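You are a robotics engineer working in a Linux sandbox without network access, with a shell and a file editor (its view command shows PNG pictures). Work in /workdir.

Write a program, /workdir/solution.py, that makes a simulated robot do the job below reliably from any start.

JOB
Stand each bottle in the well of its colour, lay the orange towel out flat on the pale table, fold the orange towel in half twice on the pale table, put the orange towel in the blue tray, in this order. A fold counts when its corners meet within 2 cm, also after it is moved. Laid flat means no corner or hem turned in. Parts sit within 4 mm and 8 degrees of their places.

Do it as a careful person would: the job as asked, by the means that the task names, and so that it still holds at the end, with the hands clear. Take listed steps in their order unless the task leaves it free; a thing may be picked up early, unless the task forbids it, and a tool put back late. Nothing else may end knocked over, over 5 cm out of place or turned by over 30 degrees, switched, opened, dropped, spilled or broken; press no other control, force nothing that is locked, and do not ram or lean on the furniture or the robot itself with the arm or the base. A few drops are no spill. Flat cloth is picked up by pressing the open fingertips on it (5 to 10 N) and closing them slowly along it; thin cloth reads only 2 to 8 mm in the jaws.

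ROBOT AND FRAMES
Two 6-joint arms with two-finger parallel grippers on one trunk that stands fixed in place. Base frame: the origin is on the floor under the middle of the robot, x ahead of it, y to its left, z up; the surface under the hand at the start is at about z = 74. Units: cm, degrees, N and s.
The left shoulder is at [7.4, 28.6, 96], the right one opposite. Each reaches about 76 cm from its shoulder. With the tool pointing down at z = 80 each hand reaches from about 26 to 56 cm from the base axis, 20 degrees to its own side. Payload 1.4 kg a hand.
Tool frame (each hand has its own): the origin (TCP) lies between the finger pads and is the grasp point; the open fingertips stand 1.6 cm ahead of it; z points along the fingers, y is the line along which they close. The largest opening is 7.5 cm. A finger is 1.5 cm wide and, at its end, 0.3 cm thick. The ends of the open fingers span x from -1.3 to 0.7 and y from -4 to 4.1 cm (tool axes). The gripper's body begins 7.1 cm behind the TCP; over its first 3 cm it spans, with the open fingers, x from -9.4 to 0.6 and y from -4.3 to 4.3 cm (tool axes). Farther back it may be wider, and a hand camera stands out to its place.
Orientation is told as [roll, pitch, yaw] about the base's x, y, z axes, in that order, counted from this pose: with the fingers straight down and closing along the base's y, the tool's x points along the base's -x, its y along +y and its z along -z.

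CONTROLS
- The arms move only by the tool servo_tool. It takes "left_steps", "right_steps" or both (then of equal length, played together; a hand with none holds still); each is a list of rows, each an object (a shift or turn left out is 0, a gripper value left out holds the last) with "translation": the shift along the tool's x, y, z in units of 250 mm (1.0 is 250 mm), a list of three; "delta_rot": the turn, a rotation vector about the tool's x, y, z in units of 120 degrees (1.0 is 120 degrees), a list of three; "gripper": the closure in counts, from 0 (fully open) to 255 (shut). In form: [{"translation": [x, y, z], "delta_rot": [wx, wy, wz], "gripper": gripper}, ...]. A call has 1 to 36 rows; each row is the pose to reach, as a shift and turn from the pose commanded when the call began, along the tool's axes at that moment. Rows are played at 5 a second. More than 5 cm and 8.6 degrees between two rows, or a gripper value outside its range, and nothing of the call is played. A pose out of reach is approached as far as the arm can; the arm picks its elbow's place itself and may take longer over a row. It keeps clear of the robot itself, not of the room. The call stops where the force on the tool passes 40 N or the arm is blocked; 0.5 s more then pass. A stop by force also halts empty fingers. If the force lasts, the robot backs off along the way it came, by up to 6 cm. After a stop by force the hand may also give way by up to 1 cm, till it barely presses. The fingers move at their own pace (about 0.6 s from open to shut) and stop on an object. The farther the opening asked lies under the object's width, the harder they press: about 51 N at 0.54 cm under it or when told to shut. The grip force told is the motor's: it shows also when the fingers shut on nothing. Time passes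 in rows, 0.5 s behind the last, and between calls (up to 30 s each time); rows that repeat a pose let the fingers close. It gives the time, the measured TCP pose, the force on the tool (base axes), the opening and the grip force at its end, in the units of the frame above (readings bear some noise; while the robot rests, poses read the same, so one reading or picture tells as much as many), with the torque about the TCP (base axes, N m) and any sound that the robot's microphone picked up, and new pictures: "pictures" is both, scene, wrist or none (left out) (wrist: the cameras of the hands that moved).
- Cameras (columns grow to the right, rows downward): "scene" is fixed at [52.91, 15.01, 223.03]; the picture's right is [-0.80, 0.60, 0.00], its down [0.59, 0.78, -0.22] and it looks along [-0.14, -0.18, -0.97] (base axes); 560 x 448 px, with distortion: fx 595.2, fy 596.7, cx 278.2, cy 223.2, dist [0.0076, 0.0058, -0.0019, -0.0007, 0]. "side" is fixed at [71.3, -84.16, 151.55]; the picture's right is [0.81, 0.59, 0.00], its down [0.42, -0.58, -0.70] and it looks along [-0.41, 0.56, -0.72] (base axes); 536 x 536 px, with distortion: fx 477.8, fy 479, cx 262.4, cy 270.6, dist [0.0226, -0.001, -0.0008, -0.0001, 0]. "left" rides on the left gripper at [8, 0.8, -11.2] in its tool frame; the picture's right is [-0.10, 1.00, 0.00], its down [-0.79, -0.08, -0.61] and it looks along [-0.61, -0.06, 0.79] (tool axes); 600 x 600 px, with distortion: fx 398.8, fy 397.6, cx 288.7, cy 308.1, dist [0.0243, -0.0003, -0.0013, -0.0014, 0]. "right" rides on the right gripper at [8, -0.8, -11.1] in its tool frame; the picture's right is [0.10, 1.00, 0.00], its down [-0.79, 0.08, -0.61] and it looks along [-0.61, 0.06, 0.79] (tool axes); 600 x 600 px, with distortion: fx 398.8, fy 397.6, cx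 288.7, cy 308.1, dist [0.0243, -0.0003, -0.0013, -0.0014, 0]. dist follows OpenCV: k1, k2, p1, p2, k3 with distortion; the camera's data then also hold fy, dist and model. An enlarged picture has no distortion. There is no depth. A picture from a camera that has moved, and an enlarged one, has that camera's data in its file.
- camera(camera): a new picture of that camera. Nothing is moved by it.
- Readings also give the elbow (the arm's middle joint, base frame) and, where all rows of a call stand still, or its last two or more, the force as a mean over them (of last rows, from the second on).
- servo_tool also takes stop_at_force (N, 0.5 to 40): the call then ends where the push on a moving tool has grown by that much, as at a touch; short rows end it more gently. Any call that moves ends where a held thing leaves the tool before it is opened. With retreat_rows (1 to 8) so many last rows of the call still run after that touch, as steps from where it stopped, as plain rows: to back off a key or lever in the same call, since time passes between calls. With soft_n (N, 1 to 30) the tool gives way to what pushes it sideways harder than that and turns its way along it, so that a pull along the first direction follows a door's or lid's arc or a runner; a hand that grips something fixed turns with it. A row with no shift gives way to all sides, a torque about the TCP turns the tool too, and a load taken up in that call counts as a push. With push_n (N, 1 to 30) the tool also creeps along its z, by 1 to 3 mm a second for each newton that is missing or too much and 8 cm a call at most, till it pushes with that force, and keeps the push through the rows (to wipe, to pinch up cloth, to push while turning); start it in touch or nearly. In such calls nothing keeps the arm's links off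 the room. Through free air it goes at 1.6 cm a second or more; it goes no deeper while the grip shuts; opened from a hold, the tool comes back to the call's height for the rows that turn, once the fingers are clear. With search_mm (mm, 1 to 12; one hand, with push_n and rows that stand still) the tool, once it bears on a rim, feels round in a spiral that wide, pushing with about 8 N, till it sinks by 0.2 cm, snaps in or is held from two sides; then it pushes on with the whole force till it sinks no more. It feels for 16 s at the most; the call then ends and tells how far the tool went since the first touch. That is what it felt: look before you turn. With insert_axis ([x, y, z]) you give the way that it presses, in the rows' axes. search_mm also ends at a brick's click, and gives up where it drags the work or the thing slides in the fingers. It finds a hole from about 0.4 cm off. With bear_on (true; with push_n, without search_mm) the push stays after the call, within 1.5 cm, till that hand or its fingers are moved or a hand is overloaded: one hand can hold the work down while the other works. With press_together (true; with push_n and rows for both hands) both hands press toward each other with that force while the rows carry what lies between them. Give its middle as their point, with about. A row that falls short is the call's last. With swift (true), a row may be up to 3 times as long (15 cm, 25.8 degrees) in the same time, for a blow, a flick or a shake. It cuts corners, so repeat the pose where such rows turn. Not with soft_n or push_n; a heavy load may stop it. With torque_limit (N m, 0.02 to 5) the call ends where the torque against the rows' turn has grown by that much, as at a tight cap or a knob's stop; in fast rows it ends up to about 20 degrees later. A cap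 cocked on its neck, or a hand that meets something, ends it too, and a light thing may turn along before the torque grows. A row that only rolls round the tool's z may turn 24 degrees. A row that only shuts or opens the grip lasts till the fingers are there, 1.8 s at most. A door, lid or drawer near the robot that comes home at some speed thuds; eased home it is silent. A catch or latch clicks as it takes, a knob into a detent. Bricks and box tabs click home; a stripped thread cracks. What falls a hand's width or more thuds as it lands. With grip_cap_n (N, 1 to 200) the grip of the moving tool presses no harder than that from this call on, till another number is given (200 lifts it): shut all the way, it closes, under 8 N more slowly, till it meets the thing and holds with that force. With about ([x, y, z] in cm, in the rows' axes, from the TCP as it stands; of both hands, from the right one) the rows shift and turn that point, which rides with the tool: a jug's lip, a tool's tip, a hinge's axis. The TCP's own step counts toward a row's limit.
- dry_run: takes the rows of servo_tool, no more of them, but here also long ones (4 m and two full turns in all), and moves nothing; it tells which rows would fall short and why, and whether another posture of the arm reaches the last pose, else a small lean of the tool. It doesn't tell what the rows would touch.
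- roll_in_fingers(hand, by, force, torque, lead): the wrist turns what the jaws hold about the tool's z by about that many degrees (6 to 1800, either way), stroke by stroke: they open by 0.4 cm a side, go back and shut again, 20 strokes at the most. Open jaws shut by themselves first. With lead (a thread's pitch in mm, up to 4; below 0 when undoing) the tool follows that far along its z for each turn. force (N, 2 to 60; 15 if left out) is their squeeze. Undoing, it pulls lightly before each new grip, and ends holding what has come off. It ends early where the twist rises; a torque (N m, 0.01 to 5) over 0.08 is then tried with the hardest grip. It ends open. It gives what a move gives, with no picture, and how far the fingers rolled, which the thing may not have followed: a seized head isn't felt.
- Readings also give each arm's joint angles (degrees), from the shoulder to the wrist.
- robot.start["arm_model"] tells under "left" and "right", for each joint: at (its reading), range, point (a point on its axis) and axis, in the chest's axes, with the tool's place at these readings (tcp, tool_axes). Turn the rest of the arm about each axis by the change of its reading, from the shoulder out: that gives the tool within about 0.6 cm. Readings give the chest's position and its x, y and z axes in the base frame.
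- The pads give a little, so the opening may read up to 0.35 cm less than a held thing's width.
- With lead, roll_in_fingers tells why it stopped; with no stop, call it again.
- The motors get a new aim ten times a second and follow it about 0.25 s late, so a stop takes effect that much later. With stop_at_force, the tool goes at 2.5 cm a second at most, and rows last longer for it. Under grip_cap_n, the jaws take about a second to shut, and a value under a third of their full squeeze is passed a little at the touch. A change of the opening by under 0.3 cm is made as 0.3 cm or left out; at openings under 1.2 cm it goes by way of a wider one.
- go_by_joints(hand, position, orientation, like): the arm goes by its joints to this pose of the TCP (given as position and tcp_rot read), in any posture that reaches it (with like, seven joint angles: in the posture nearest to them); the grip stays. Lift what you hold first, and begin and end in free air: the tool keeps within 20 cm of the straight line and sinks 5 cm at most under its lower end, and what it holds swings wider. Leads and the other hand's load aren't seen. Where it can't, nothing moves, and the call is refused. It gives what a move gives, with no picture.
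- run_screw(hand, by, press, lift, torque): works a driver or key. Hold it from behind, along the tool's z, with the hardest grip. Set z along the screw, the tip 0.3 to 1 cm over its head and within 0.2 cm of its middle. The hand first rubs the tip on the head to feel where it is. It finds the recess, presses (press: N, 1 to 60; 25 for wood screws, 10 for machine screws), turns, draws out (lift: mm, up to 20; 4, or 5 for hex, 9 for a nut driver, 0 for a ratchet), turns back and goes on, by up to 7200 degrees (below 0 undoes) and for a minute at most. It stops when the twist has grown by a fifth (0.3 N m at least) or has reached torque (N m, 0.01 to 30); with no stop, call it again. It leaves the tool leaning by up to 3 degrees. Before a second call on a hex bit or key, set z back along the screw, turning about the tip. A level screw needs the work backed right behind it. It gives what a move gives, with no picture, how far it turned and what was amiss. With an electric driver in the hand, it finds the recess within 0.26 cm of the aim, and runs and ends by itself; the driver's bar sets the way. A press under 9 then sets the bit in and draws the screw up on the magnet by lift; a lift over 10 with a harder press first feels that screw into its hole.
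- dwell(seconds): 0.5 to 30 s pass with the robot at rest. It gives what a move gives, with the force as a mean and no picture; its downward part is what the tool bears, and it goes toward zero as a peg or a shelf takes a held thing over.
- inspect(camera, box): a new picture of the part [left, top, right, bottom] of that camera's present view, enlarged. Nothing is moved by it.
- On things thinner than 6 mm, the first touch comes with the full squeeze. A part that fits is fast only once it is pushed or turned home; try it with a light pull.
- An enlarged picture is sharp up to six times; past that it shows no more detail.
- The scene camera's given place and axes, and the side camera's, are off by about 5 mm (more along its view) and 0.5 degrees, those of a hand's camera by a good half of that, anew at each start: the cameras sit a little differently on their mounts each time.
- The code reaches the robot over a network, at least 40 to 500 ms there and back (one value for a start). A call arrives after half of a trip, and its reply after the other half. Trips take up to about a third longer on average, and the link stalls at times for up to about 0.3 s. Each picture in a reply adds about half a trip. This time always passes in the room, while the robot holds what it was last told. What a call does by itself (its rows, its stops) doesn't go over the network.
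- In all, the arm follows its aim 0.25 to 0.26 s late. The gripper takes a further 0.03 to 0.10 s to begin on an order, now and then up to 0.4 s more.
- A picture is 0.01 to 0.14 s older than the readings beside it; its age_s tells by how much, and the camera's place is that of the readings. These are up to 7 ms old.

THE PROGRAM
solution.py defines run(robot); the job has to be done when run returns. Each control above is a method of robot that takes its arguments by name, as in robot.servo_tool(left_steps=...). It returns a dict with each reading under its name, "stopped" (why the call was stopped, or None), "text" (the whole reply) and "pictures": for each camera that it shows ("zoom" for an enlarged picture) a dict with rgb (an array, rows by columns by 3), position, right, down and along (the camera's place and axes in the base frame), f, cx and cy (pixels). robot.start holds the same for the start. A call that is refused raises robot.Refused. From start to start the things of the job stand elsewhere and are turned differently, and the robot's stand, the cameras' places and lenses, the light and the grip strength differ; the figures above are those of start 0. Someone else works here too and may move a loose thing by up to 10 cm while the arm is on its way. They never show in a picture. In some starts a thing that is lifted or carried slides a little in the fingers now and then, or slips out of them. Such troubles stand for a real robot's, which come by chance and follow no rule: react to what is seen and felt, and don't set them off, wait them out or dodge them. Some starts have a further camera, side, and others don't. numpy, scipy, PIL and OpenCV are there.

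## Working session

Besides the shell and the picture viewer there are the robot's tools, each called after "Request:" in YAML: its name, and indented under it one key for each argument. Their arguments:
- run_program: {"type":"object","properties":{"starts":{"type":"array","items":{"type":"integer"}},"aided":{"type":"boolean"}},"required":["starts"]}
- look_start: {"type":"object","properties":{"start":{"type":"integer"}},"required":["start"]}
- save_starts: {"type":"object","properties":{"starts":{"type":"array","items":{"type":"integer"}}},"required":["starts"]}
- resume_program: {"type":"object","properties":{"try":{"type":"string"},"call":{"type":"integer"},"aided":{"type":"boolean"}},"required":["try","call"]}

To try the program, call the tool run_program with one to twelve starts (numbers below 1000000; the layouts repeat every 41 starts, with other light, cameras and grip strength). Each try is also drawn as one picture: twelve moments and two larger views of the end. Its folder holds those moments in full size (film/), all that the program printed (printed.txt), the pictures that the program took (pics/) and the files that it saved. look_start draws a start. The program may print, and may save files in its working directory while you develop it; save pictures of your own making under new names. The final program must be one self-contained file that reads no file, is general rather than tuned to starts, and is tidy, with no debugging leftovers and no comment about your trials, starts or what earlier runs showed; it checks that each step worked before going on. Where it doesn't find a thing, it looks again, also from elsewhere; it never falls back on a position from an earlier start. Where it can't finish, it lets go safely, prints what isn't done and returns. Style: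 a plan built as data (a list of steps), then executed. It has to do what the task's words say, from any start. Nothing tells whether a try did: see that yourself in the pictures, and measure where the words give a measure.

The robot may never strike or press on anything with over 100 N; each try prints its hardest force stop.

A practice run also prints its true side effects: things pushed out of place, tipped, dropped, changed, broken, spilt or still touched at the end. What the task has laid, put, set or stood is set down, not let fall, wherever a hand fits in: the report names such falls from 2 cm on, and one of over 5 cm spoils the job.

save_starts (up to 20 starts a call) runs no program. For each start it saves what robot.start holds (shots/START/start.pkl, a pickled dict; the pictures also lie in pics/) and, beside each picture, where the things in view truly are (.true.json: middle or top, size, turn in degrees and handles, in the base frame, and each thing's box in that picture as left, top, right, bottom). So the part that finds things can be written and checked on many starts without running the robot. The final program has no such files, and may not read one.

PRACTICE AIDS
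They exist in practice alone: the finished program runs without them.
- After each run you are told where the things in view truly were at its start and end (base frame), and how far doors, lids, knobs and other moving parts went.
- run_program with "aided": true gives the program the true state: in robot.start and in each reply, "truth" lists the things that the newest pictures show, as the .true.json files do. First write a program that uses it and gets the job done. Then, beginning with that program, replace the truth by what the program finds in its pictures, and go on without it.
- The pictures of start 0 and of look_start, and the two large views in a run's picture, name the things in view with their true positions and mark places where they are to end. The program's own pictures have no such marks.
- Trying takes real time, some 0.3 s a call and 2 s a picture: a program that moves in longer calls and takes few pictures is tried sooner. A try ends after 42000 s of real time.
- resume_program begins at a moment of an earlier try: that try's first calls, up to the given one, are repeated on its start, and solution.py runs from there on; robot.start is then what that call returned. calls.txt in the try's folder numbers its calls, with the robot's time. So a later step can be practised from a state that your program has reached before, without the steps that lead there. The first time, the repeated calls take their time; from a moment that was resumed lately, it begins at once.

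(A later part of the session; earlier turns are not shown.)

```bash
cd /workdir && sed -n 284,352p src/p8_towel.py; cat src/p7_cloth.py; cat src/all.py; cat src/dbg.py
```

```text
                           paired(hand, top, top - drop), span, paired(hand, -140, -60), 60,
                           paired(hand, 70, 30)) for hand in (high, opposite(high)))
    level = station(yaws, lane, 13, top - drop / 2, max(length, span), -90, 60, 30)
    if PICS: carry(rig, [first, level], room.obstacles(), speed=18); dbg_side(rig, 32)  #dbg
    if PICS: return carry(rig, [last], room.obstacles(), speed=18)  #dbg
    carry(rig, [first, level, last], room.obstacles(), speed=18)


# Speed, rest and places (ahead, height) that lay a hanging towel away from the robot. Its free end
# has to touch down slowly and at a flat angle, or the hem gets tucked under.
LAYING_AWAY = [(12, 4, [(1.5, 45.5)]), (6, 0, [(3, 44.5), (18, 37.5)]), (15, 0, [(26, 28), (33, 17), (37, 5)])]


def take_next_tip(rig, room, lane, hands, spot):
    """Let the first of these hands go, and pinch up the tip of the towel that lies near a spot."""
    let_go(rig, {hands[0]: lane.R[:, 0]}, room.obstacles())
    clear_view(rig, spot + circle(12), room.obstacles(), hands)
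    room.towel = find_towel(rig.look_around(spot, 26), partial(behind_arms, rig))
    dbg_side(rig)  #dbg
    tips = [tip for tip in tips_near(room.towel, spot, 2.5) if norm(tip - spot) < 15]
    return take_tip(rig, room, lane, hands, tips[:2])


def trail_corner(rig, room, lane, hand):
    """Trail a caught corner out and pinch it from the table, so that the towel hangs open from it."""
    hang(rig, room, lane, hand, CAUGHT)
    carry(rig, [station({hand: CAUGHT}, lane, ahead, height, 12, -150, 60, lean) for ahead, height, lean
                in ((9, 42, 45), (8, 19, 40), (19, 12, 35), (30, 3, 25))], room.obstacles(), speed=17)
    spot = at_height(rig.arms[hand].tip, TABLE_Z) + 2 * lane.R[:, 0]
    return take_next_tip(rig, room, lane, [hand, opposite(hand)], spot)


def exchange_corner(rig, room, lane, yaws, hand):
    """Lay a hand's end of the diagonal away, and take the corner beside the other end; gives its yaw."""
    pair = partial(paired, hand)
    for speed, rest, places in LAYING_AWAY:
        carry(rig, [station(yaws, lane, pair(ahead, 9), pair(height + 1, 9), 24, pair(-130, -50), 60, pair(45, 0))
                    for ahead, height in places], room.obstacles(), speed=speed, rest=rest)
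    return take_next_tip(rig, room, lane, [hand], placed(lane, [8, 12 * HANDS[hand], 0]))[1]


def stretch(rig, room, lane, yaws):
    """Lift the towel and draw it taut between the hands; gives the span for that."""
    over, slack = partial(station, yaws, lane, 12), max(0.85 * hand_span(rig), 17)
    carry(rig, [over(24, slack, -SPLAY, 60), over(42, slack, -10, 60)], room.obstacles())
    carry(rig, [over(42, 52, -35, 60)], room.obstacles(), stop_at_force=7)
    dbg("span", slack, hand_span(rig) - 0.7)  #dbg
    dbg_side(rig, 32)  #dbg
    return hand_span(rig) - 0.7


def take_short_edge(rig, room, lane, unfolding):
    """Go from corner to corner of the crumpled towel, up to a short edge; gives the yaws and span.

    The hand that came second leads the next time, since its side of the towel hangs out best.
    """
    spot = placed(lane, [5, 12 * HANDS[room.lead], 0])
    tips = tips_near(room.towel, spot, 9) + list(room.towel.points[::30])
    # With both fingertips on the cloth, a pinch takes the top layer alone and so undoes folds.
    high, yaw = take_tip(rig, room, lane, [room.lead, opposite(room.lead)], tips, 7.2 if unfolding else 4.3)
    for _ in range(5):
        low = room.lead = opposite(high)
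        dbg_cap()  #dbg
        yaws = {high: yaw, low: CAUGHT}
        hang(rig, room, lane, high, yaw)
        catch_lowest(rig, room, low)
        diagonal = hand_span(rig) > 43.5
        tip_over(rig, room, lane, yaws, high)
        if diagonal:
# ---------------------------------------------------------------- handling cloth

EMPTY_JAWS = 0.03
SPLAY = 36.0
TILTS = combinations(*[range(-105, 106, 15)] * 3).T
TILTS = TILTS[norm(TILTS) <= 106]
PLATE_BERTH = OWN_BODY[0]._replace(rounding=1.5)

# One finger pins the cloth at the anchor. The other starts outside it, lower by the tilt, and
# sweeps along the bearing inward. Without drift, both sweep toward each other.
Pinch = namedtuple("Pinch", "anchor inward opening tilt drift", defaults=[1])


def best_pair(poses, costs):
    """The least cost for one or both hands, and the pose or row of poses that each takes for it."""
    if len(poses) == 1:
        (hand, total), = costs.items()
        return total.min(), {hand: chosen(poses[hand], total.argmin())}
    few = {hand: np.argsort(costs[hand])[:90] for hand in HANDS}
    (left, radii), (right, _) = (arm_balls(hand, chosen(poses[hand], few[hand]), HAND_ROOM)
                                 for hand in HANDS)
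    gap = norm(left[:, None, ..., :7, None, :] - right[..., None, :7, :]) - radii[:7, None] - radii[:7]
    total = (costs["left"][few["left"], None] + costs["right"][few["right"]]
             + tightness(gap.reshape(*gap.shape[:2], -1).min(-1)))
    picks = np.unravel_index(total.argmin(), total.shape)
    return total.min(), {hand: chosen(poses[hand], few[hand][k]) for hand, k in zip(HANDS, picks)}


def to_inner_finger(pinch, R):
    return R[..., 1] * np.sign(R[..., 1] @ heading(pinch.inward))[..., None]


def closed_to(pinch, pose, width):
    """The pose at which jaws that have closed to this width keep to the anchor and to the table."""
    drift = pinch.drift * (pinch.opening - width) / 2
    return shifted(pose, drift * to_inner_finger(pinch, pose.R) * [1, 1, -1])


def plan_pinches(rig, pinches, obstacles, freedom, then=None, yaws=(90, -90), leans=range(-30, 43, 6),
                 play=20):
    """The cost and the hands' poses for their pinches.

    freedom tells how far the jaws may turn. then gives each hand a motion that is to follow, and
    play how far they may turn during that.
    """
    off, flip, lean = combinations(freedom * np.arange(-2, 3) / 1.5, yaws, leans)
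    poses, costs, obstacles = {}, {}, obstacles + [PLATE_BERTH]
    for hand, pinch in pinches.items():
        R = (attitude(pinch.inward + flip + off, 0, -np.sign(flip) * pinch.tilt)
             @ turn_by(np.outer(lean, [0, -1, 0])))
        tips = pinch.anchor - pinch.opening / 2 * to_inner_finger(pinch, R)
        # A leaning finger stands on one corner of its end.
        tips += 0.5 * R[..., 0] * np.clip(3 * R[:, 2:, 0], -1, 1)
        poses[hand] = low = tip_pose(tips, R)
        other = rig.arms[opposite(hand)].aim if len(pinches) == 1 else None
        costs[hand] = (off / freedom) ** 2 + (lean / 25) ** 2 + sum(
            awkwardness(rig, hand, pose, obstacles, opening, other) / 2.5 for pose, opening in (
                (aloft(low), pinch.opening), (shifted(low, 7 * UP), pinch.opening),
                (low, pinch.opening), (closed_to(pinch, low, 1.0), 1.0)))
        if then:
            later = awkwardness(rig, hand, joined(then[hand], low), obstacles)
            change = np.hypot(np.subtract.outer(off + flip, off + flip), np.subtract.outer(lean, lean))
            costs[hand] += np.minimum((later + (change / play) ** 2).min(1), 30)
    return best_pair(poses, costs)


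def hover(rig, poses, obstacles, opening):
    """Bring open hands a little over their poses, from above."""
    approach(rig, {hand: aloft(pose) for hand, pose in poses.items()}, obstacles, opening=opening)
    rig.travel({hand: [shifted(pose, z * UP) for z in (7, 5)] for hand, pose in poses.items()})


def gather(rig, pinches, poses):
    """Press open fingertips on the cloth, and close them along it."""
    opening = pinches[next(iter(poses))].opening
    widths = np.r_[[opening] * 4, np.arange(opening, 1.2, -0.5), 0]
    # Rows in which a hand stands still would each wait for the fingers.
    ways = {hand: [shifted(closed_to(pinches[hand], pose, width), 0.12 * (1 - k % 2) * pose.R[:, 0])
                   for k, width in enumerate(widths)] for hand, pose in poses.items()}
    down = unit(sum(-UP @ pose.R for pose in poses.values()))
    pressing = {"push_n": 6, "insert_axis": down.tolist()}
    stopped = rig.move(ways, opening=widths, **pressing)
    if stopped and all(rig.arms[hand].opening > opening - 1 for hand in poses):
        stopped = rig.move(ways, opening=widths, loaded=True)
    if stopped:
        rig.set_jaws(poses, 0.0, **pressing)


def pinch_cloth(rig, pinches, poses, together=False, lift=3.5):
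    """Pinch cloth up from above; gives the point of it that each hand pinned."""
    rig.travel({hand: [shifted(pose, z * UP) for z in (2.5, 1, 0)] for hand, pose in poses.items()},
               loaded=True)
    for group in [poses] if together else [{hand: pose} for hand, pose in poses.items()]:
        gather(rig, pinches, group)
    pinned = {hand: rig.arms[hand].tip for hand in poses}
    rig.travel({hand: [Pose(rig.arms[hand].pose.p + lift * UP, pose.R)]
                for hand, pose in poses.items()}, speed=8)
    check_hold(rig, poses)
    return pinned


def holding(rig):
    return [hand for hand, arm in rig.arms.items() if EMPTY_JAWS < arm.opening < 3]


def check_hold(rig, hands):
    for hand in hands:
        if hand not in holding(rig):
            raise Trouble(f"the {hand} hand holds no cloth")


def pursue(rig, ways, **options):
    """Lead hands through their waypoints, going on where a pose between two of them falls short."""
    hand = next(iter(ways))
    for _ in range(4):
        path = stacked([rig.arms[hand].aim] + ways[hand]).p
        stopped = rig.move(ways, **options)
        if stopped != OUT_OF_REACH:
            break
        away = norm(path - rig.arms[hand].pose.p)
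        passed = np.argmin(away[:-1] + away[1:] - norm(np.diff(path, axis=0)))
        ways = {name: way[passed:] for name, way in ways.items()}
    return stopped


def carry(rig, stations, obstacles, pitching=0.5, **options):
    """Lead held cloth through stations.

    A station is ({hand: the fingertip's place with the tool's axes}, how far these may turn).
    pitching is what a turn about the line between the hands costs, as against other turns.
    """
    poses = {hand: arm.aim for hand, arm in rig.arms.items()}
    ways, obstacles = {hand: [] for hand in stations[0][0]}, obstacles + [PLATE_BERTH]
    for tips, freedom in stations:
        between = unit(tips["left"].p - tips["right"].p) if len(tips) > 1 else np.zeros(3)
        tilts = TILTS @ turn("z", -bearing(between))
        turned = (norm(tilts) ** 2 + (pitching - 1) * (tilts @ between) ** 2) / freedom ** 2
        choices, costs = {}, {}
        for hand, tip in tips.items():
            choices[hand] = tip_pose(tip.p, turn_by(tilts) @ tip.R)
            motion = norm(inverse(hand, choices[hand]) - inverse(hand, poses[hand]))
            other = None if len(tips) > 1 else poses[opposite(hand)]
            costs[hand] = (turned + (motion / 120) ** 2
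                           + awkwardness(rig, hand, choices[hand], obstacles, other=other))
        cost, best = best_pair(choices, costs)
        dbg("  carry", [(h[0], tips[h].p, turn_vector(best[h].R @ tips[h].R.T).round()) for h in tips], cost)  #dbg
        if np.isinf(cost):
            raise Trouble("the cloth cannot be carried there")
        poses.update(best)
        for hand in tips:
            ways[hand].append(best[hand])
    stopped = pursue(rig, ways, loaded=len(ways) > 1, **options)
    if stopped and (stopped == OUT_OF_REACH or "stop_at_force" not in options):
        raise Trouble(stopped)
    check_hold(rig, ways)


def station(yaws, line, ahead, height, span, splay, freedom, lean=0.0):
    """Hands over a line on the table; splay turns their jaws toward the corners' diagonals.

    ahead, height, splay and lean are for both hands alike, or pairs for the left and the right one.
    """
    rows = np.transpose(np.broadcast_arrays(ahead, [span / 2, -span / 2], height, splay, lean))
    return {hand: Pose(placed(line, row[:3]),
                       line.R @ turn("y", -row[4]) @ attitude(yaws[hand] + HANDS[hand] * row[3]))
            for hand, row in zip(HANDS, rows) if hand in yaws}, freedom


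def paired(hand, own, other):
    """A hand's own value and the other hand's, as a pair for the left and the right one."""
    return (own, other) if hand == "left" else (other, own)


def yaw_to_cloth(pinch, pose):
    return 90 * np.sign(wrapped(yaw_of(pose.R) - pinch.inward))


def let_go(rig, outward, obstacles, dabs=()):
    """Open the jaws with the inner fingers at rest, and leave each the way that its hem points.

    On their way these fingers dab the hem down, at the given distances.
    """
    aims, widths = {hand: rig.arms[hand].aim for hand in outward}, np.arange(1.5, 5.6)

    def leg(hand, width, along, rise):
        aim = aims[hand]
        drift = aim.R[:, 1] * np.sign(aim.R[:, 1] @ outward[hand])
        pose = shifted(aim, drift * (width - 0.5) / 2 + along * outward[hand] + rise * UP)
        lowest = placed(pose, FINGERTIP)[2] - abs(drift[2]) * width / 2
        return shifted(pose, max(TABLE_Z + 0.9 - lowest, 0) * UP)

    def room_along(hand, way):
        return min(clearance(hand, stacked(way), obstacles + [PLATE_BERTH], widths[-1]).min(), 0.3)

    rig.move({hand: [leg(hand, w, 0, 0) for w in widths] for hand in aims}, opening=widths, loaded=True)
    # A hem that is to be dabbed at its very end is first left free to spring open.
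    path = [(0, 2.2), (dabs[0] - 1, 1)] if dabs and dabs[0] > 1 else []
    path += [(at + 0.2 * k, rise) for at in dabs for k, rise in enumerate((0.2, -1.1, -1.1, 0.3))]
    path += [(dabs[-1] + 1, 2), (dabs[-1] + 1.2, 4)] if dabs else [(0.6, 0.3), (1, 2), (1.5, 4)]
    rig.move({hand: max(([leg(hand, widths[-1], share * along, rise) for along, rise in path]
                         for share in (1, 0.5, 0)), key=partial(room_along, hand)) for hand in aims},
             speed=8, loaded=True)
    raise_hands(rig, obstacles, outward)


CAP=800

# ---- development only
import pickle, traceback, sys, time
np.set_printoptions(precision=2, suppress=True, linewidth=220)
_LOG = open('log.txt', 'w', buffering=1)
_S = dict(n=0, t=0, truth={}, views=0, last=None)
def _f(x): return round(float(x), 2) if isinstance(x, (float, np.floating)) else x
def dbg(*a): print('[%d %.0fs]' % (_S['n'], _S['t']), *map(_f, a), file=_LOG)
def dbg_move(rig, hand, goal, reply, options):
    arm = rig.arms[hand]
    dbg('   mv', hand[0], 'tip', arm.tip, 'err', arm.read.p - goal.p, norm(turn_vector(goal.R.T @ arm.read.R)), 'F', arm.force, 'w', arm.opening, options or '', reply['stopped'] or '',
        [l for l in reply['text'].split('\n') if not l.startswith(('left_', 'right_', 'chest', 'time', 'left joints', 'right joints', 'stopped in'))] or '')
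def dbg_view(rig, view, name):
    _S['views'] += 1
    view.id = _S['n']
    with open('views.pkl', 'ab') as f:
        pickle.dump(dict(n=_S['n'], name=name, jpg=cv2.imencode('.jpg', view.rgb, [1, 97, cv2.IMWRITE_JPEG_SAMPLING_FACTOR, cv2.IMWRITE_JPEG_SAMPLING_FACTOR_444])[1], K=view.K, pose=tuple(view.pose), balance=view.balance, truth=dict(_S['truth']),
                         tools={h: tuple(a.pose) for h, a in rig.arms.items()}, openings={h: a.opening for h, a in rig.arms.items()}), f)
def dbg_img(name, rgb): cv2.imwrite('d%03d_%s.jpg' % (_S['n'], name), np.ascontiguousarray(rgb[..., ::-1]))
def truth(name): return _S['truth'].get(name)
def _take_truth(reply):
    for t in reply.get('truth') or []: _S['truth'][t['name']] = t
_call = Rig.call
def _logged(self, control, **k):
    _S['n'] += 1
    reply = _call(self, control, **k)
    _S['t'] = reply.get('time', _S['t']); _S['last'] = reply
    _take_truth(reply)
    return reply
Rig.call = _logged
def save_cal(rig):
    pickle.dump(dict(errors={h: a.errors for h, a in rig.arms.items()}, scene=tuple(rig.scene.pose), balance=rig.balance), open('cal.pkl', 'wb'))
def dbg_bottle(view, mask, pose, room):
    im = view.rgb.copy(); im[morph(mask, cv2.MORPH_GRADIENT, 1) & mask] = (0, 255, 255)
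    cv2.polylines(im, [cv2.convexHull(np.round(view.pixel(placed(pose, BOTTLE))).astype(np.int32))], True, (255, 0, 255), 1)
    for w in WELLS: cv2.polylines(im, [np.round(np.clip(view.pixel(placed(room.holder.pose, w + circle(2.125))), -9000, 9000)).astype(np.int32)], True, (0, 0, 0), 1)
    dbg_img('b', im)

def _true_towel():
    t = truth('orange towel')
    if not t: return ''
    c = np.array(t['own_corners'])
    return ('TRUE', c.ravel(), 'top', t['top_z'], 'open', t['lies_open'], 'gaps03,12,01,23', np.array([norm((c[a] - c[b])[:2]) for a, b in ((0, 3), (1, 2), (0, 1), (2, 3))]))
def dbg_towel(room):
    s = fit_sheet(room.towel)
    dbg('TOWEL area', area_within(room.towel.points), 'at', s.pose.p[:2], bearing(s.pose.R[:, 0]), 'sides', s.sides, 'ragged', s.ragged, 'flaws', [round(c.flaw, 1).item() for c in find_corners(room.towel)])
    dbg('     ', *_true_towel())
PICS = False
def dbg_side(rig, r=24):
    if not PICS or _S.get('side') is False: return
    try:
        if 'side' not in _S: _S['side'] = rig.call('camera', camera='side')['pictures']['side']
        p = np.mean([rig.arms[h].tip for h in holding(rig) or HANDS], axis=0); p[2] = (p[2] + 74) / 2
        v = View.of(_S['side']); px = v.pixel(p + circle(r)); c = px.mean(0); s = max(np.ptp(px, axis=0).max() / 2, 45)
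        c = np.clip(c, s, np.array(v.rgb.shape[1::-1]) - s)
        dbg_img('side', rig.call('inspect', camera='side', box=[int(c[0] - s), int(c[1] - s), int(c[0] + s), int(c[1] + s)])['pictures']['zoom']['rgb'])
        dbg('     ', *_true_towel())
    except Trouble: _S['side'] = False
def dbg_hold(rig, side=False):
    if not PICS: return
    for h in holding(rig): rig.hand_view(h)
    if side: dbg_side(rig, 18)
    else: dbg('     ', *_true_towel())
CAP = 900
class Capped(Exception): pass
def dbg_cap(more=0):
    if _S['t'] > CAP + more: raise Capped
_run, _calibrate = run, calibrate
def calibrate(rig, room): _calibrate(rig, room); save_cal(rig)
def run(robot):
    _take_truth(robot.start)
    try: _run(robot)
    except Capped: print('capped')
def dbg_lowest(view, mask, ray):
    im = view.rgb.copy(); im[morph(mask, cv2.MORPH_GRADIENT, 1) & mask] = (0, 255, 255)
    cv2.circle(im, tuple(int(v) for v in view.pixel(view.pose.p + 20 * ray)), 9, (255, 0, 255), 2)
    dbg_img('low', im[::-1, ::-1])
```

```bash
cd /workdir && python3 dev/build.py all && python3 -c "import ast;ast.parse(open('solution.py').read())" && tail -5 solution.py
```

```text
2611 lines
def dbg_lowest(view, mask, ray):
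    im = view.rgb.copy(); im[morph(mask, cv2.MORPH_GRADIENT, 1) & mask] = (0, 255, 255)
    cv2.circle(im, tuple(int(v) for v in view.pixel(view.pose.p + 20 * ray)), 9, (255, 0, 255), 2)
    dbg_img('low', im[::-1, ::-1])
CAP=800
```

Request:
run_program:
  starts: [1,10,2,13,3,9,11,6,4,12,5,7]
  aided: true

```text
start 1: the program ran to its end; ended at 861 s after 487 calls; force stops 0; side effects: none; picture: runs/075_start1/film.png
truly, at the start (base frame, cm): white bottle holder middle [42.2, 18.8, 76.3], turned 99.0 degrees; green treatment bottle middle [22.5, 14.3, 75.4], turned -95.0 degrees; blue treatment bottle middle [33.1, 31.7, 78.9], turned -95.0 degrees; yellow treatment bottle middle [32.4, 14.5, 78.9], turned 77.0 degrees; purple treatment bottle middle [23.4, 23.0, 75.4], turned -79.0 degrees; red treatment bottle middle [32.7, 26.5, 78.9], turned -95.0 degrees; orange towel middle [45.4, -12.2, 76.6], its own corners [[54.3, -11.2, 74.3], [49.4, -0.2, 74.3], [42.5, 0.2, 75.2], [36.4, -21.6, 74.3]], 23% lying open; pale table top [55.0, -29.2, 74.0], turned 90.0 degrees; towel tray top [41.8, -51.8, 74.4], turned -81.0 degrees; small project board middle [37.7, 20.8, 74.4], turned -95.0 degrees
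truly, at the end (base frame, cm): white bottle holder middle [42.2, 18.8, 76.3], turned 99.0 degrees; green treatment bottle middle [43.5, 9.5, 79.4], turned -36.0 degrees; blue treatment bottle middle [42.8, 14.0, 79.4], turned -101.0 degrees; yellow treatment bottle middle [42.4, 18.9, 79.4], turned 100.0 degrees; purple treatment bottle middle [41.6, 23.6, 79.4], turned 10.0 degrees; red treatment bottle middle [40.8, 28.3, 79.4], turned -88.0 degrees; orange towel middle [40.3, -51.5, 75.6], its own corners [[29.7, -57.7, 76.6], [30.8, -59.2, 74.8], [29.9, -59.8, 75.4], [29.8, -59.2, 76.0]], 26% lying open; pale table top [55.0, -29.2, 74.0], turned 90.0 degrees; towel tray top [41.8, -51.8, 74.4], turned -81.0 degrees; small project board middle [37.7, 20.8, 74.4], turned -95.0 degrees; blue tray middle [41.8, -51.8, 75.7], turned -81.0 degrees
lay the towel out flat: no tip of the towel is in reach
lay the towel out flat: no tip of the towel is in reach
lay the towel out flat: no tip of the towel is in reach
lay the towel out flat: no tip of the towel is in reach
lay the towel out flat: no tip of the towel is in reach
lay the towel out flat: no tip of the towel is in reach
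lay the towel out flat: no tip of the towel is in reach
lay the towel out flat: no tip of the towel is in reach
lay the towel out flat: no tip of the towel is in reach
lay the towel out flat: no tip of the towel is in reach
lay the towel out flat: no tip of the towel is in reach
lay the towel out flat: no tip of the towel is in reach
lay the towel out flat: no tip of the towel is in reach
lay the towel out flat: no tip of the towel is in reach
lay the towel out flat: no tip of the towel is in reach
lay the towel out flat: no tip of the towel is in reach
lay the towel out flat: no tip of the towel is in reach
lay the towel out flat: no tip of the towel is in reach
lay the towel out flat: no tip of the towel is in reach
lay the towel out flat: no tip of the towel is in reach
lay the towel out flat: no tip of the towel is in reach
lay the towel out flat: no tip of the towel is in reach
lay the towel out flat: no tip of the towel is in reach
lay the towel out flat: no tip of the towel is in reach
lay the towel out flat: no tip of the towel is in reach
lay the towel out flat: no tip of the towel is in reach
Not done: put the towel in the tray

start 10: the program ran to its end; ended at 520 s after 289 calls; force stops 1, the hardest at 44 N; side effects: none; picture: runs/075_start10/film.png
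truly, at the start (base frame, cm): white bottle holder middle [45.3, 24.2, 76.3], turned -90.0 degrees; green treatment bottle middle [37.9, 16.4, 78.9], turned -61.0 degrees; blue treatment bottle middle [33.8, 26.9, 78.9], turned -10.0 degrees; yellow treatment bottle middle [26.3, 10.6, 75.5], turned 97.0 degrees; purple treatment bottle middle [26.3, 31.7, 75.4], turned -89.0 degrees; red treatment bottle middle [39.5, 25.5, 78.9], turned -164.0 degrees; orange towel middle [37.0, -18.4, 76.3], its own corners [[46.6, -17.7, 74.3], [39.5, -7.4, 74.3], [29.9, -6.1, 77.4], [27.7, -29.0, 74.5]], 30% lying open; pale table top [55.0, -29.2, 74.0], turned 90.0 degrees; towel tray top [43.9, -53.8, 74.4], turned -79.0 degrees; small project board middle [40.3, 24.2, 74.4], turned -90.0 degrees; blue tray middle [43.9, -53.8, 75.7], turned -79.0 degrees
truly, at the end (base frame, cm): white bottle holder middle [45.3, 24.2, 76.3], turned -90.0 degrees; green treatment bottle middle [45.4, 33.8, 79.4], turned 30.0 degrees; blue treatment bottle middle [45.4, 28.9, 79.4], turned 4.0 degrees; yellow treatment bottle middle [45.2, 24.0, 79.4], turned 29.0 degrees; purple treatment bottle middle [45.3, 19.4, 79.4], turned 91.0 degrees; red treatment bottle middle [45.2, 14.4, 79.4], turned -149.0 degrees; orange towel middle [44.4, -54.7, 75.9], its own corners [[45.3, -53.3, 75.8], [39.6, -62.4, 75.9], [33.0, -61.1, 74.7], [33.4, -60.8, 75.4]], 26% lying open; pale table top [55.0, -29.2, 74.0], turned 90.0 degrees; towel tray top [43.9, -53.8, 74.4], turned -79.0 degrees; blue tray middle [43.9, -53.8, 75.7], turned -79.0 degrees; small project board middle [40.3, 24.2, 74.4], turned -90.0 degrees
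The job is done.

start 2: the program ran to its end; ended at 861 s after 461 calls; force stops 0; side effects: none; picture: runs/075_start2/film.png
truly, at the start (base frame, cm): white bottle holder middle [46.1, 17.3, 76.3], turned -96.0 degrees; green treatment bottle middle [37.7, 18.7, 78.9], turned -87.0 degrees; blue treatment bottle middle [24.8, 32.8, 75.4], turned -86.0 degrees; yellow treatment bottle middle [38.3, 9.1, 78.9], turned 84.0 degrees; purple treatment bottle middle [25.3, 23.3, 75.4], turned -92.0 degrees; red treatment bottle middle [44.6, 33.3, 78.9], turned -111.0 degrees; orange towel middle [39.8, -19.7, 76.1], its own corners [[49.2, -21.7, 74.3], [44.4, -11.1, 74.3], [38.6, -7.0, 76.5], [25.6, -27.2, 74.5]], 30% lying open; pale table top [55.0, -29.2, 74.0], turned 90.0 degrees; towel tray top [39.4, -49.1, 74.4], turned -108.0 degrees; small project board middle [39.7, 21.2, 74.4], turned -86.0 degrees; blue tray middle [39.4, -49.1, 75.7], turned -108.0 degrees
truly, at the end (base frame, cm): white bottle holder middle [46.1, 17.3, 76.3], turned -96.0 degrees; green treatment bottle middle [47.2, 26.8, 79.4], turned -65.0 degrees; blue treatment bottle middle [46.6, 21.9, 79.4], turned 159.0 degrees; yellow treatment bottle middle [46.3, 17.4, 79.4], turned 107.0 degrees; purple treatment bottle middle [45.7, 12.4, 79.4], turned 174.0 degrees; red treatment bottle middle [45.3, 7.6, 79.4], turned -134.0 degrees; orange towel middle [50.6, -15.5, 74.8], its own corners [[30.7, -28.8, 74.3], [32.6, 0.1, 74.3], [60.0, -0.7, 74.6], [53.7, -28.2, 76.0]], 67% lying open; pale table top [55.0, -29.2, 74.0], turned 90.0 degrees; towel tray top [39.5, -49.3, 74.4], turned -108.0 degrees; blue tray middle [39.5, -49.3, 75.7], turned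 -108.0 degrees; small project board middle [39.7, 21.2, 74.4], turned -86.0 degrees
lay the towel out flat: the towel's corners are out of reach
capped

start 13: the program ran to its end; ended at 554 s after 322 calls; force stops 0; side effects: none; picture: runs/075_start13/film.png
truly, at the start (base frame, cm): white bottle holder middle [43.4, 20.4, 76.3], turned -91.0 degrees; green treatment bottle middle [34.6, 20.2, 78.9], turned -92.0 degrees; blue treatment bottle middle [24.7, 17.2, 75.4], turned 82.0 degrees; yellow treatment bottle middle [37.7, 25.5, 78.9], turned -84.0 degrees; purple treatment bottle middle [23.6, 27.2, 75.4], turned 89.0 degrees; red treatment bottle middle [29.8, 32.6, 78.9], turned 13.0 degrees; orange towel middle [43.4, -13.8, 76.3], its own corners [[53.1, -15.5, 74.3], [47.8, -4.5, 74.3], [40.6, -0.3, 75.6], [30.6, -23.1, 74.5]], 30% lying open; pale table top [55.0, -29.2, 74.0], turned 90.0 degrees; towel tray top [39.0, -45.3, 74.4], turned -96.0 degrees; small project board middle [38.4, 20.5, 74.4], turned -91.0 degrees; blue tray middle [39.0, -45.3, 75.7], turned -96.0 degrees
truly, at the end (base frame, cm): white bottle holder middle [43.4, 20.4, 76.3], turned -91.0 degrees; green treatment bottle middle [43.6, 30.1, 79.4], turned -63.0 degrees; blue treatment bottle middle [43.6, 25.1, 79.4], turned 104.0 degrees; yellow treatment bottle middle [43.3, 20.3, 79.4], turned -85.0 degrees; purple treatment bottle middle [43.1, 15.5, 79.4], turned -136.0 degrees; red treatment bottle middle [43.1, 10.9, 79.4], turned -31.0 degrees; orange towel middle [38.6, -44.6, 75.8], its own corners [[26.5, -49.6, 75.7], [27.8, -48.8, 75.3], [26.5, -48.5, 74.7], [26.9, -49.5, 76.4]], 26% lying open; pale table top [55.0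, -29.2, 74.0], turned 90.0 degrees; towel tray top [39.0, -45.3, 74.4], turned -96.0 degrees; small project board middle [38.4, 20.5, 74.4], turned -91.0 degrees; blue tray middle [39.0, -45.3, 75.7], turned -96.0 degrees
stand each bottle in its well: stopped in row 4 (left hand): the held thing left the tool; the commanded pose is now the measured one
lay the towel out flat: the towel's corners are out of reach
The job is done.

start 3: the program ran to its end; ended at 712 s after 429 calls; force stops 1, the hardest at 54 N; side effects: none; picture: runs/075_start3/film.png
truly, at the start (base frame, cm): white bottle holder middle [40.6, 24.0, 76.3], turned -78.0 degrees; green treatment bottle middle [36.4, 7.2, 78.9], turned 128.0 degrees; blue treatment bottle middle [28.3, 33.6, 75.4], turned -8.0 degrees; yellow treatment bottle middle [28.9, 14.8, 78.9], turned 100.0 degrees; purple treatment bottle middle [42.7, 7.7, 78.9], turned 132.0 degrees; red treatment bottle middle [30.5, 21.4, 78.9], turned -98.0 degrees; orange towel middle [38.9, -24.3, 76.2], its own corners [[48.3, -25.7, 74.3], [42.6, -15.4, 74.3], [36.8, -11.0, 74.3], [25.9, -32.5, 74.5]], 29% lying open; pale table top [55.0, -34.3, 74.0], turned 90.0 degrees; towel tray top [47.6, -54.4, 74.4], turned -116.0 degrees; small project board middle [35.2, 15.5, 74.4], turned -98.0 degrees; blue tray middle [47.6, -54.4, 75.7], turned -116.0 degrees
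truly, at the end (base frame, cm): white bottle holder middle [40.7, 24.0, 76.3], turned -78.0 degrees; green treatment bottle middle [38.7, 33.6, 79.4], turned 171.0 degrees; blue treatment bottle middle [39.7, 28.8, 79.4], turned -63.0 degrees; yellow treatment bottle middle [40.6, 23.9, 79.4], turned 130.0 degrees; purple treatment bottle middle [41.6, 19.2, 79.4], turned -109.0 degrees; red treatment bottle middle [42.6, 14.5, 79.4], turned -99.0 degrees; orange towel middle [47.3, -54.1, 76.1], its own corners [[34.5, -50.9, 76.3], [46.9, -57.6, 74.8], [33.8, -52.2, 75.0], [33.0, -53.1, 75.1]], 25% lying open; pale table top [55.0, -34.3, 74.0], turned 90.0 degrees; towel tray top [47.6, -54.4, 74.4], turned -116.0 degrees; small project board middle [35.2, 15.5, 74.4], turned -98.0 degrees
lay the towel out flat: no tip of the towel is in reach
lay the towel out flat: no tip of the towel is in reach
lay the towel out flat: no tip of the towel is in reach
lay the towel out flat: no tip of the towel is in reach
lay the towel out flat: no tip of the towel is in reach
lay the towel out flat: no tip of the towel is in reach
lay the towel out flat: no tip of the towel is in reach
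lay the towel out flat: no tip of the towel is in reach
lay the towel out flat: no tip of the towel is in reach
lay the towel out flat: no tip of the towel is in reach
lay the towel out flat: no tip of the towel is in reach
lay the towel out flat: no tip of the towel is in reach
lay the towel out flat: no tip of the towel is in reach
lay the towel out flat: no tip of the towel is in reach
lay the towel out flat: no tip of the towel is in reach
lay the towel out flat: no tip of the towel is in reach
lay the towel out flat: no tip of the towel is in reach
lay the towel out flat: no tip of the towel is in reach
lay the towel out flat: no tip of the towel is in reach
lay the towel out flat: no tip of the towel is in reach
lay the towel out flat: no tip of the towel is in reach
lay the towel out flat: no tip of the towel is in reach
lay the towel out flat: no tip of the towel is in reach
lay the towel out flat: no tip of the towel is in reach
lay the towel out flat: no tip of the towel is in reach
lay the towel out flat: no tip of the towel is in reach
Not done: put the towel in the tray

start 9: the program ran to its end; ended at 626 s after 317 calls; force stops 0; side effects: none; picture: runs/075_start9/film.png
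truly, at the start (base frame, cm): white bottle holder middle [39.9, 16.7, 76.3], turned -88.0 degrees; green treatment bottle middle [29.6, 11.1, 78.9], turned -88.0 degrees; blue treatment bottle middle [25.7, 20.1, 78.9], turned -21.0 degrees; yellow treatment bottle middle [30.8, 3.9, 78.9], turned 156.0 degrees; purple treatment bottle middle [31.0, 19.9, 78.9], turned 99.0 degrees; red treatment bottle middle [20.6, 8.6, 75.4], turned 91.0 degrees; orange towel middle [32.2, -23.2, 76.2], its own corners [[41.1, -23.7, 74.3], [34.7, -13.2, 74.3], [26.4, -10.9, 77.2], [22.1, -33.0, 74.3]], 29% lying open; pale table top [50.0, -34.3, 74.0], turned 90.0 degrees; towel tray top [37.1, -58.0, 74.4], turned -65.0 degrees; small project board middle [34.9, 16.5, 74.4], turned -88.0 degrees; blue tray middle [37.1, -58.0, 75.7], turned -65.0 degrees
truly, at the end (base frame, cm): white bottle holder middle [39.9, 16.7, 76.3], turned -88.0 degrees; green treatment bottle middle [39.6, 26.2, 79.4], turned -56.0 degrees; blue treatment bottle middle [39.7, 21.5, 79.4], turned -4.0 degrees; yellow treatment bottle middle [40.0, 16.7, 79.4], turned -128.0 degrees; purple treatment bottle middle [40.1, 11.7, 79.4], turned 101.0 degrees; red treatment bottle middle [49.2, 36.8, 75.5], turned 31.0 degrees; orange towel middle [35.1, -59.1, 75.5], its own corners [[26.6, -67.8, 76.8], [27.9, -69.7, 74.7], [27.5, -69.2, 75.3], [27.8, -69.9, 75.8]], 26% lying open; pale table top [50.0, -34.3, 74.0], turned 90.0 degrees; towel tray top [37.1, -58.0, 74.4], turned -65.0 degrees; blue tray middle [37.1, -58.0, 75.7], turned -65.0 degrees; small project board middle [34.9, 16.5, 74.4], turned -88.0 degrees; folded teal t-shirt middle [32.9, -96.9, 76.9], turned -89.0 degrees; folded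 teal t-shirt middle [34.6, -96.4, 74.9], turned -91.0 degrees
stand each bottle in its well: stopped in row 7 (left hand): the held thing left the tool; the commanded pose is now the measured one
stand each bottle in its well: the red bottle lies where no hand can take it
stand each bottle in its well: the red bottle lies where no hand can take it
stand each bottle in its well: the red bottle lies where no hand can take it
stand each bottle in its well: the red bottle lies where no hand can take it
stand each bottle in its well: the red bottle lies where no hand can take it
stand each bottle in its well: the red bottle lies where no hand can take it
stand each bottle in its well: the red bottle lies where no hand can take it
stand each bottle in its well: the red bottle lies where no hand can take it
stand each bottle in its well: the red bottle lies where no hand can take it
stand each bottle in its well: the red bottle lies where no hand can take it
stand each bottle in its well: the red bottle lies where no hand can take it
stand each bottle in its well: the red bottle lies where no hand can take it
stand each bottle in its well: the red bottle lies where no hand can take it
stand each bottle in its well: the red bottle lies where no hand can take it
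stand each bottle in its well: the red bottle lies where no hand can take it
stand each bottle in its well: the red bottle lies where no hand can take it
stand each bottle in its well: the red bottle lies where no hand can take it
stand each bottle in its well: the red bottle lies where no hand can take it
stand each bottle in its well: the red bottle lies where no hand can take it
stand each bottle in its well: the red bottle lies where no hand can take it
stand each bottle in its well: the red bottle lies where no hand can take it
stand each bottle in its well: the red bottle lies where no hand can take it
stand each bottle in its well: the red bottle lies where no hand can take it
stand each bottle in its well: the red bottle lies where no hand can take it
stand each bottle in its well: the red bottle lies where no hand can take it
Not done: stand each bottle in its well

start 11: the program ran to its end; ended at 423 s after 236 calls; force stops 0; side effects: none; picture: runs/075_start11/film.png
truly, at the start (base frame, cm): white bottle holder middle [42.6, 19.4, 76.3], turned -87.0 degrees; green treatment bottle middle [28.9, 15.6, 78.9], turned -141.0 degrees; blue treatment bottle middle [31.6, 30.8, 78.9], turned 25.0 degrees; yellow treatment bottle middle [32.7, 8.4, 78.9], turned -87.0 degrees; purple treatment bottle middle [36.7, 17.8, 78.9], turned 15.0 degrees; red treatment bottle middle [30.2, 23.9, 78.9], turned 21.0 degrees; orange towel middle [38.7, -17.5, 76.5], its own corners [[47.2, -16.7, 74.3], [39.1, -7.1, 74.3], [38.0, -8.1, 76.3], [30.3, -28.1, 74.3]], 23% lying open; pale table top [55.0, -29.2, 74.0], turned 90.0 degrees; towel tray top [48.2, -51.1, 74.4], turned -78.0 degrees; small project board middle [37.6, 19.1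, 74.4], turned -87.0 degrees
truly, at the end (base frame, cm): white bottle holder middle [42.6, 19.4, 76.3], turned -87.0 degrees; green treatment bottle middle [42.0, 28.8, 79.4], turned -107.0 degrees; blue treatment bottle middle [42.3, 24.1, 79.4], turned 18.0 degrees; yellow treatment bottle middle [42.5, 19.1, 79.4], turned -38.0 degrees; purple treatment bottle middle [42.7, 14.4, 79.4], turned 79.0 degrees; red treatment bottle middle [43.3, 9.9, 79.4], turned -4.0 degrees; orange towel middle [48.2, -53.3, 75.9], its own corners [[43.9, -60.3, 76.6], [44.1, -61.7, 75.3], [37.0, -59.2, 74.7], [36.6, -58.3, 76.5]], 26% lying open; pale table top [55.0, -29.2, 74.0], turned 90.0 degrees; towel tray top [48.2, -51.1, 74.4], turned -78.0 degrees; small project board middle [37.6, 19.1, 74.4], turned -87.0 degrees
The job is done.

start 6: the program ran to its end; ended at 1015 s after 535 calls; force stops 0; side effects: tb blue on the floor; picture: runs/075_start6/film.png
truly, at the start (base frame, cm): white bottle holder middle [46.3, 24.2, 76.3], turned 96.0 degrees; green treatment bottle middle [36.6, 36.8, 78.9], turned 87.0 degrees; blue treatment bottle middle [36.1, 49.4, 75.5], turned 172.0 degrees; yellow treatment bottle middle [35.8, 21.3, 78.9], turned -87.0 degrees; purple treatment bottle middle [44.2, 42.6, 78.9], turned 178.0 degrees; red treatment bottle middle [37.2, 43.8, 78.9], turned -112.0 degrees; orange towel middle [46.3, -8.6, 76.3], its own corners [[55.5, -7.9, 74.3], [47.2, 1.2, 74.3], [38.4, 1.6, 78.1], [38.9, -21.4, 74.4]], 27% lying open; pale table top [55.0, -19.2, 74.0], turned 90.0 degrees; towel tray top [45.7, -39.9, 74.4], turned -110.0 degrees; small project board middle [40.7, 32.0, 74.4], turned -87.0 degrees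; blue tray middle [45.7, -39.9, 75.7], turned -110.0 degrees
truly, at the end (base frame, cm): white bottle holder middle [46.3, 24.2, 76.3], turned 96.0 degrees; green treatment bottle middle [47.3, 14.7, 79.4], turned 68.0 degrees; blue treatment bottle middle [26.0, 42.6, 1.5], turned -143.0 degrees; yellow treatment bottle middle [46.1, 24.3, 79.4], turned -83.0 degrees; purple treatment bottle middle [45.6, 28.9, 79.4], turned 125.0 degrees; red treatment bottle middle [45.4, 33.9, 79.4], turned -116.0 degrees; orange towel middle [47.2, -42.8, 76.2], its own corners [[34.5, -42.1, 74.7], [35.4, -40.1, 75.6], [48.2, -43.5, 76.4], [38.1, -47.0, 75.3]], 26% lying open; pale table top [55.0, -19.2, 74.0], turned 90.0 degrees; towel tray top [48.0, -40.6, 74.4], turned -112.0 degrees; blue tray middle [48.0, -40.6, 75.7], turned -112.0 degrees; small project board middle [40.7, 32.0, 74.4], turned -87.0 degrees; folded teal t-shirt middle [37.9, -81.9, 76.9], turned -89.0 degrees; folded teal t-shirt middle [39.6, -81.4, 74.9], turned -91.0 degrees
stand each bottle in its well: no grip takes the red bottle to its well
stand each bottle in its well: the blue bottle is not where it was
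stand each bottle in its well: stopped in row 18 (left hand): the held thing left the tool; the commanded pose is now the measured one
stand each bottle in its well: the blue bottle is not in sight
stand each bottle in its well: the blue bottle is not in sight
stand each bottle in its well: the blue bottle is not in sight
stand each bottle in its well: the blue bottle is not in sight
stand each bottle in its well: the blue bottle is not in sight
stand each bottle in its well: the blue bottle is not in sight
stand each bottle in its well: the blue bottle is not in sight
stand each bottle in its well: the blue bottle is not in sight
stand each bottle in its well: the blue bottle is not in sight
stand each bottle in its well: the blue bottle is not in sight
stand each bottle in its well: the blue bottle is not in sight
stand each bottle in its well: the blue bottle is not in sight
stand each bottle in its well: the blue bottle is not in sight
stand each bottle in its well: the blue bottle is not in sight
stand each bottle in its well: the blue bottle is not in sight
stand each bottle in its well: the blue bottle is not in sight
stand each bottle in its well: the blue bottle is not in sight
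stand each bottle in its well: the blue bottle is not in sight
stand each bottle in its well: the blue bottle is not in sight
stand each bottle in its well: the blue bottle is not in sight
stand each bottle in its well: the blue bottle is not in sight
stand each bottle in its well: the blue bottle is not in sight
stand each bottle in its well: the blue bottle is not in sight
Not done: stand each bottle in its well

start 4: the program ran to its end; ended at 500 s after 298 calls; force stops 0; side effects: none; picture: runs/075_start4/film.png
truly, at the start (base frame, cm): white bottle holder middle [44.4, 22.1, 76.3], turned -88.0 degrees; green treatment bottle middle [30.7, 33.8, 78.9], turned -176.0 degrees; blue treatment bottle middle [37.3, 33.7, 78.9], turned 178.0 degrees; yellow treatment bottle middle [25.8, 12.1, 75.4], turned -90.0 degrees; purple treatment bottle middle [25.0, 21.0, 75.4], turned -89.0 degrees; red treatment bottle middle [38.7, 18.8, 78.9], turned 2.0 degrees; orange towel middle [48.8, -18.5, 76.2], its own corners [[57.8, -18.0, 74.3], [49.9, -8.6, 74.3], [44.1, -5.4, 75.5], [37.6, -28.9, 74.5]], 30% lying open; pale table top [55.0, -29.2, 74.0], turned 90.0 degrees; towel tray top [39.5, -53.4, 74.4], turned -112.0 degrees; small project board middle [39.4, 22.0, 74.4], turned -88.0 degrees
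truly, at the end (base frame, cm): white bottle holder middle [44.4, 22.1, 76.3], turned -88.0 degrees; green treatment bottle middle [44.0, 31.8, 79.4], turned -175.0 degrees; blue treatment bottle middle [44.3, 27.1, 79.4], turned 163.0 degrees; yellow treatment bottle middle [44.4, 22.0, 79.4], turned 106.0 degrees; purple treatment bottle middle [44.4, 17.2, 79.4], turned 152.0 degrees; red treatment bottle middle [44.5, 12.5, 79.4], turned 33.0 degrees; orange towel middle [38.0, -52.8, 75.9], its own corners [[38.6, -47.8, 76.8], [29.8, -57.8, 76.0], [24.7, -52.7, 74.7], [26.0, -51.6, 75.5]], 27% lying open; pale table top [55.0, -29.2, 74.0], turned 90.0 degrees; towel tray top [39.5, -53.4, 74.4], turned -112.0 degrees; blue tray middle [39.5, -53.4, 75.7], turned -112.0 degrees; small project board middle [39.4, 21.9, 74.4], turned -88.0 degrees
The job is done.

start 12: the program ran to its end; ended at 738 s after 369 calls; force stops 0; side effects: none; picture: runs/075_start12/film.png
truly, at the start (base frame, cm): white bottle holder middle [44.7, 19.0, 76.3], turned -92.0 degrees; green treatment bottle middle [34.0, 14.2, 78.9], turned -92.0 degrees; blue treatment bottle middle [35.8, 36.8, 75.4], turned -174.0 degrees; yellow treatment bottle middle [33.8, 9.0, 78.9], turned -92.0 degrees; purple treatment bottle middle [34.2, 19.4, 78.9], turned -92.0 degrees; red treatment bottle middle [25.9, 32.1, 75.4], turned -93.0 degrees; orange towel middle [43.6, -19.0, 76.2], its own corners [[52.9, -18.7, 74.3], [46.9, -7.7, 74.3], [40.5, -5.7, 74.7], [32.1, -26.5, 74.5]], 29% lying open; pale table top [55.0, -29.2, 74.0], turned 90.0 degrees; towel tray top [37.3, -43.7, 74.4], turned -111.0 degrees; blue tray middle [37.3, -43.7, 75.7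], turned -111.0 degrees; small project board middle [39.7, 19.2, 74.4], turned -92.0 degrees
truly, at the end (base frame, cm): white bottle holder middle [44.7, 19.0, 76.3], turned -92.0 degrees; green treatment bottle middle [45.1, 28.6, 79.4], turned -65.0 degrees; blue treatment bottle middle [45.0, 23.5, 79.4], turned -19.0 degrees; yellow treatment bottle middle [44.9, 18.8, 79.4], turned 24.0 degrees; purple treatment bottle middle [44.7, 14.1, 79.4], turned -80.0 degrees; red treatment bottle middle [44.1, 9.3, 79.4], turned 161.0 degrees; orange towel middle [36.8, -44.0, 75.5], its own corners [[25.1, -44.7, 76.8], [23.7, -45.1, 74.7], [23.8, -44.9, 75.3], [24.6, -46.7, 76.8]], 27% lying open; pale table top [55.0, -29.2, 74.0], turned 90.0 degrees; towel tray top [37.0, -44.3, 74.4], turned -111.0 degrees; blue tray middle [37.0, -44.3, 75.7], turned -111.0 degrees; small project board middle [39.7, 19.2, 74.4], turned -92.0 degrees
stand each bottle in its well: the blue bottle is not where it was
The job is done.

start 5: the program ran to its end; ended at 729 s after 373 calls; force stops 0; side effects: none; picture: runs/075_start5/film.png
truly, at the start (base frame, cm): white bottle holder middle [46.7, 17.2, 76.3], turned 84.0 degrees; green treatment bottle middle [37.3, 15.7, 78.9], turned -4.0 degrees; blue treatment bottle middle [29.0, 34.2, 78.9], turned 99.0 degrees; yellow treatment bottle middle [23.8, 18.9, 75.4], turned 87.0 degrees; purple treatment bottle middle [32.3, 5.8, 75.4], turned 1.0 degrees; red treatment bottle middle [22.9, 27.0, 75.4], turned -88.0 degrees; orange towel middle [43.9, -14.3, 76.3], its own corners [[53.4, -16.0, 74.3], [47.9, -5.4, 74.3], [41.7, -1.5, 74.3], [32.6, -25.2, 74.4]], 29% lying open; pale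 table top [55.0, -29.2, 74.0], turned 90.0 degrees; towel tray top [40.7, -42.1, 74.4], turned -84.0 degrees; small project board middle [38.2, 22.9, 74.4], turned -89.0 degrees; blue tray middle [40.7, -42.1, 75.7], turned -84.0 degrees
truly, at the end (base frame, cm): white bottle holder middle [46.7, 17.2, 76.3], turned 84.0 degrees; green treatment bottle middle [45.6, 7.6, 79.4], turned -11.0 degrees; blue treatment bottle middle [46.1, 12.5, 79.4], turned 63.0 degrees; yellow treatment bottle middle [46.6, 17.1, 79.4], turned 51.0 degrees; purple treatment bottle middle [47.1, 22.1, 79.4], turned -67.0 degrees; red treatment bottle middle [47.8, 26.7, 79.4], turned -142.0 degrees; orange towel middle [39.7, -43.1, 75.6], its own corners [[28.2, -48.4, 76.9], [29.7, -50.9, 74.9], [29.6, -51.0, 75.5], [30.5, -51.8, 76.5]], 27% lying open; pale table top [55.0, -29.2, 74.0], turned 90.0 degrees; towel tray top [40.9, -43.0, 74.4], turned -85.0 degrees; small project board middle [38.2, 22.9, 74.4], turned -89.0 degrees; blue tray middle [40.9, -43.0, 75.7], turned -85.0 degrees
The job is done.

start 7: the program ran to its end; ended at 849 s after 421 calls; force stops 1, the hardest at 44 N; side effects: drip towel is still touched; picture: runs/075_start7/film.png
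truly, at the start (base frame, cm): white bottle holder middle [42.7, 35.1, 76.3], turned -106.0 degrees; green treatment bottle middle [45.7, 15.0, 78.9], turned -13.0 degrees; blue treatment bottle middle [23.2, 35.1, 75.4], turned -89.0 degrees; yellow treatment bottle middle [23.2, 19.1, 75.4], turned 93.0 degrees; purple treatment bottle middle [34.3, 10.3, 78.9], turned -41.0 degrees; red treatment bottle middle [32.0, 28.0, 78.9], turned -87.0 degrees; orange towel middle [42.6, -12.8, 76.1], its own corners [[52.1, -14.5, 74.3], [46.8, -3.7, 74.3], [40.5, 0.1, 76.6], [30.2, -21.7, 74.5]], 30% lying open; pale table top [55.0, -29.2, 74.0], turned 90.0 degrees; towel tray top [38.4, -48.6, 74.4], turned -89.0 degrees; small project board middle [37.8, 23.1, 74.4], turned -87.0 degrees; blue tray middle [38.4, -48.6, 75.7], turned -89.0 degrees
truly, at the end (base frame, cm): white bottle holder middle [42.7, 35.0, 76.3], turned -106.0 degrees; green treatment bottle middle [45.5, 44.3, 79.4], turned 30.0 degrees; blue treatment bottle middle [44.1, 39.5, 79.4], turned -107.0 degrees; yellow treatment bottle middle [42.7, 34.9, 79.4], turned -99.0 degrees; purple treatment bottle middle [41.4, 30.4, 79.4], turned -13.0 degrees; red treatment bottle middle [39.9, 26.0, 79.4], turned 28.0 degrees; orange towel middle [34.8, -5.8, 96.6], its own corners [[32.4, -14.7, 117.8], [33.1, 5.3, 117.2], [35.4, 8.0, 74.5], [43.2, -15.1, 75.7]], 10% lying open; pale table top [55.0, -29.2, 74.0], turned 90.0 degrees; towel tray top [38.4, -48.6, 74.4], turned -89.0 degrees
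stand each bottle in its well: stopped in row 3 (left hand): the held thing left the tool; the commanded pose is now the measured one
stand each bottle in its well: stopped in row 4 (left hand): the held thing left the tool; the commanded pose is now the measured one
stand each bottle in its well: the yellow bottle is not where it was
stand each bottle in its well: stopped in row 3 (left hand): the held thing left the tool; the commanded pose is now the measured one
stand each bottle in its well: stopped in row 1 (left hand): the held thing left the tool; the commanded pose is now the measured one
stand each bottle in its well: stopped in row 4 (right hand): the held thing left the tool; the commanded pose is now the measured one
lay the towel out flat: the left hand holds no cloth
capped
```

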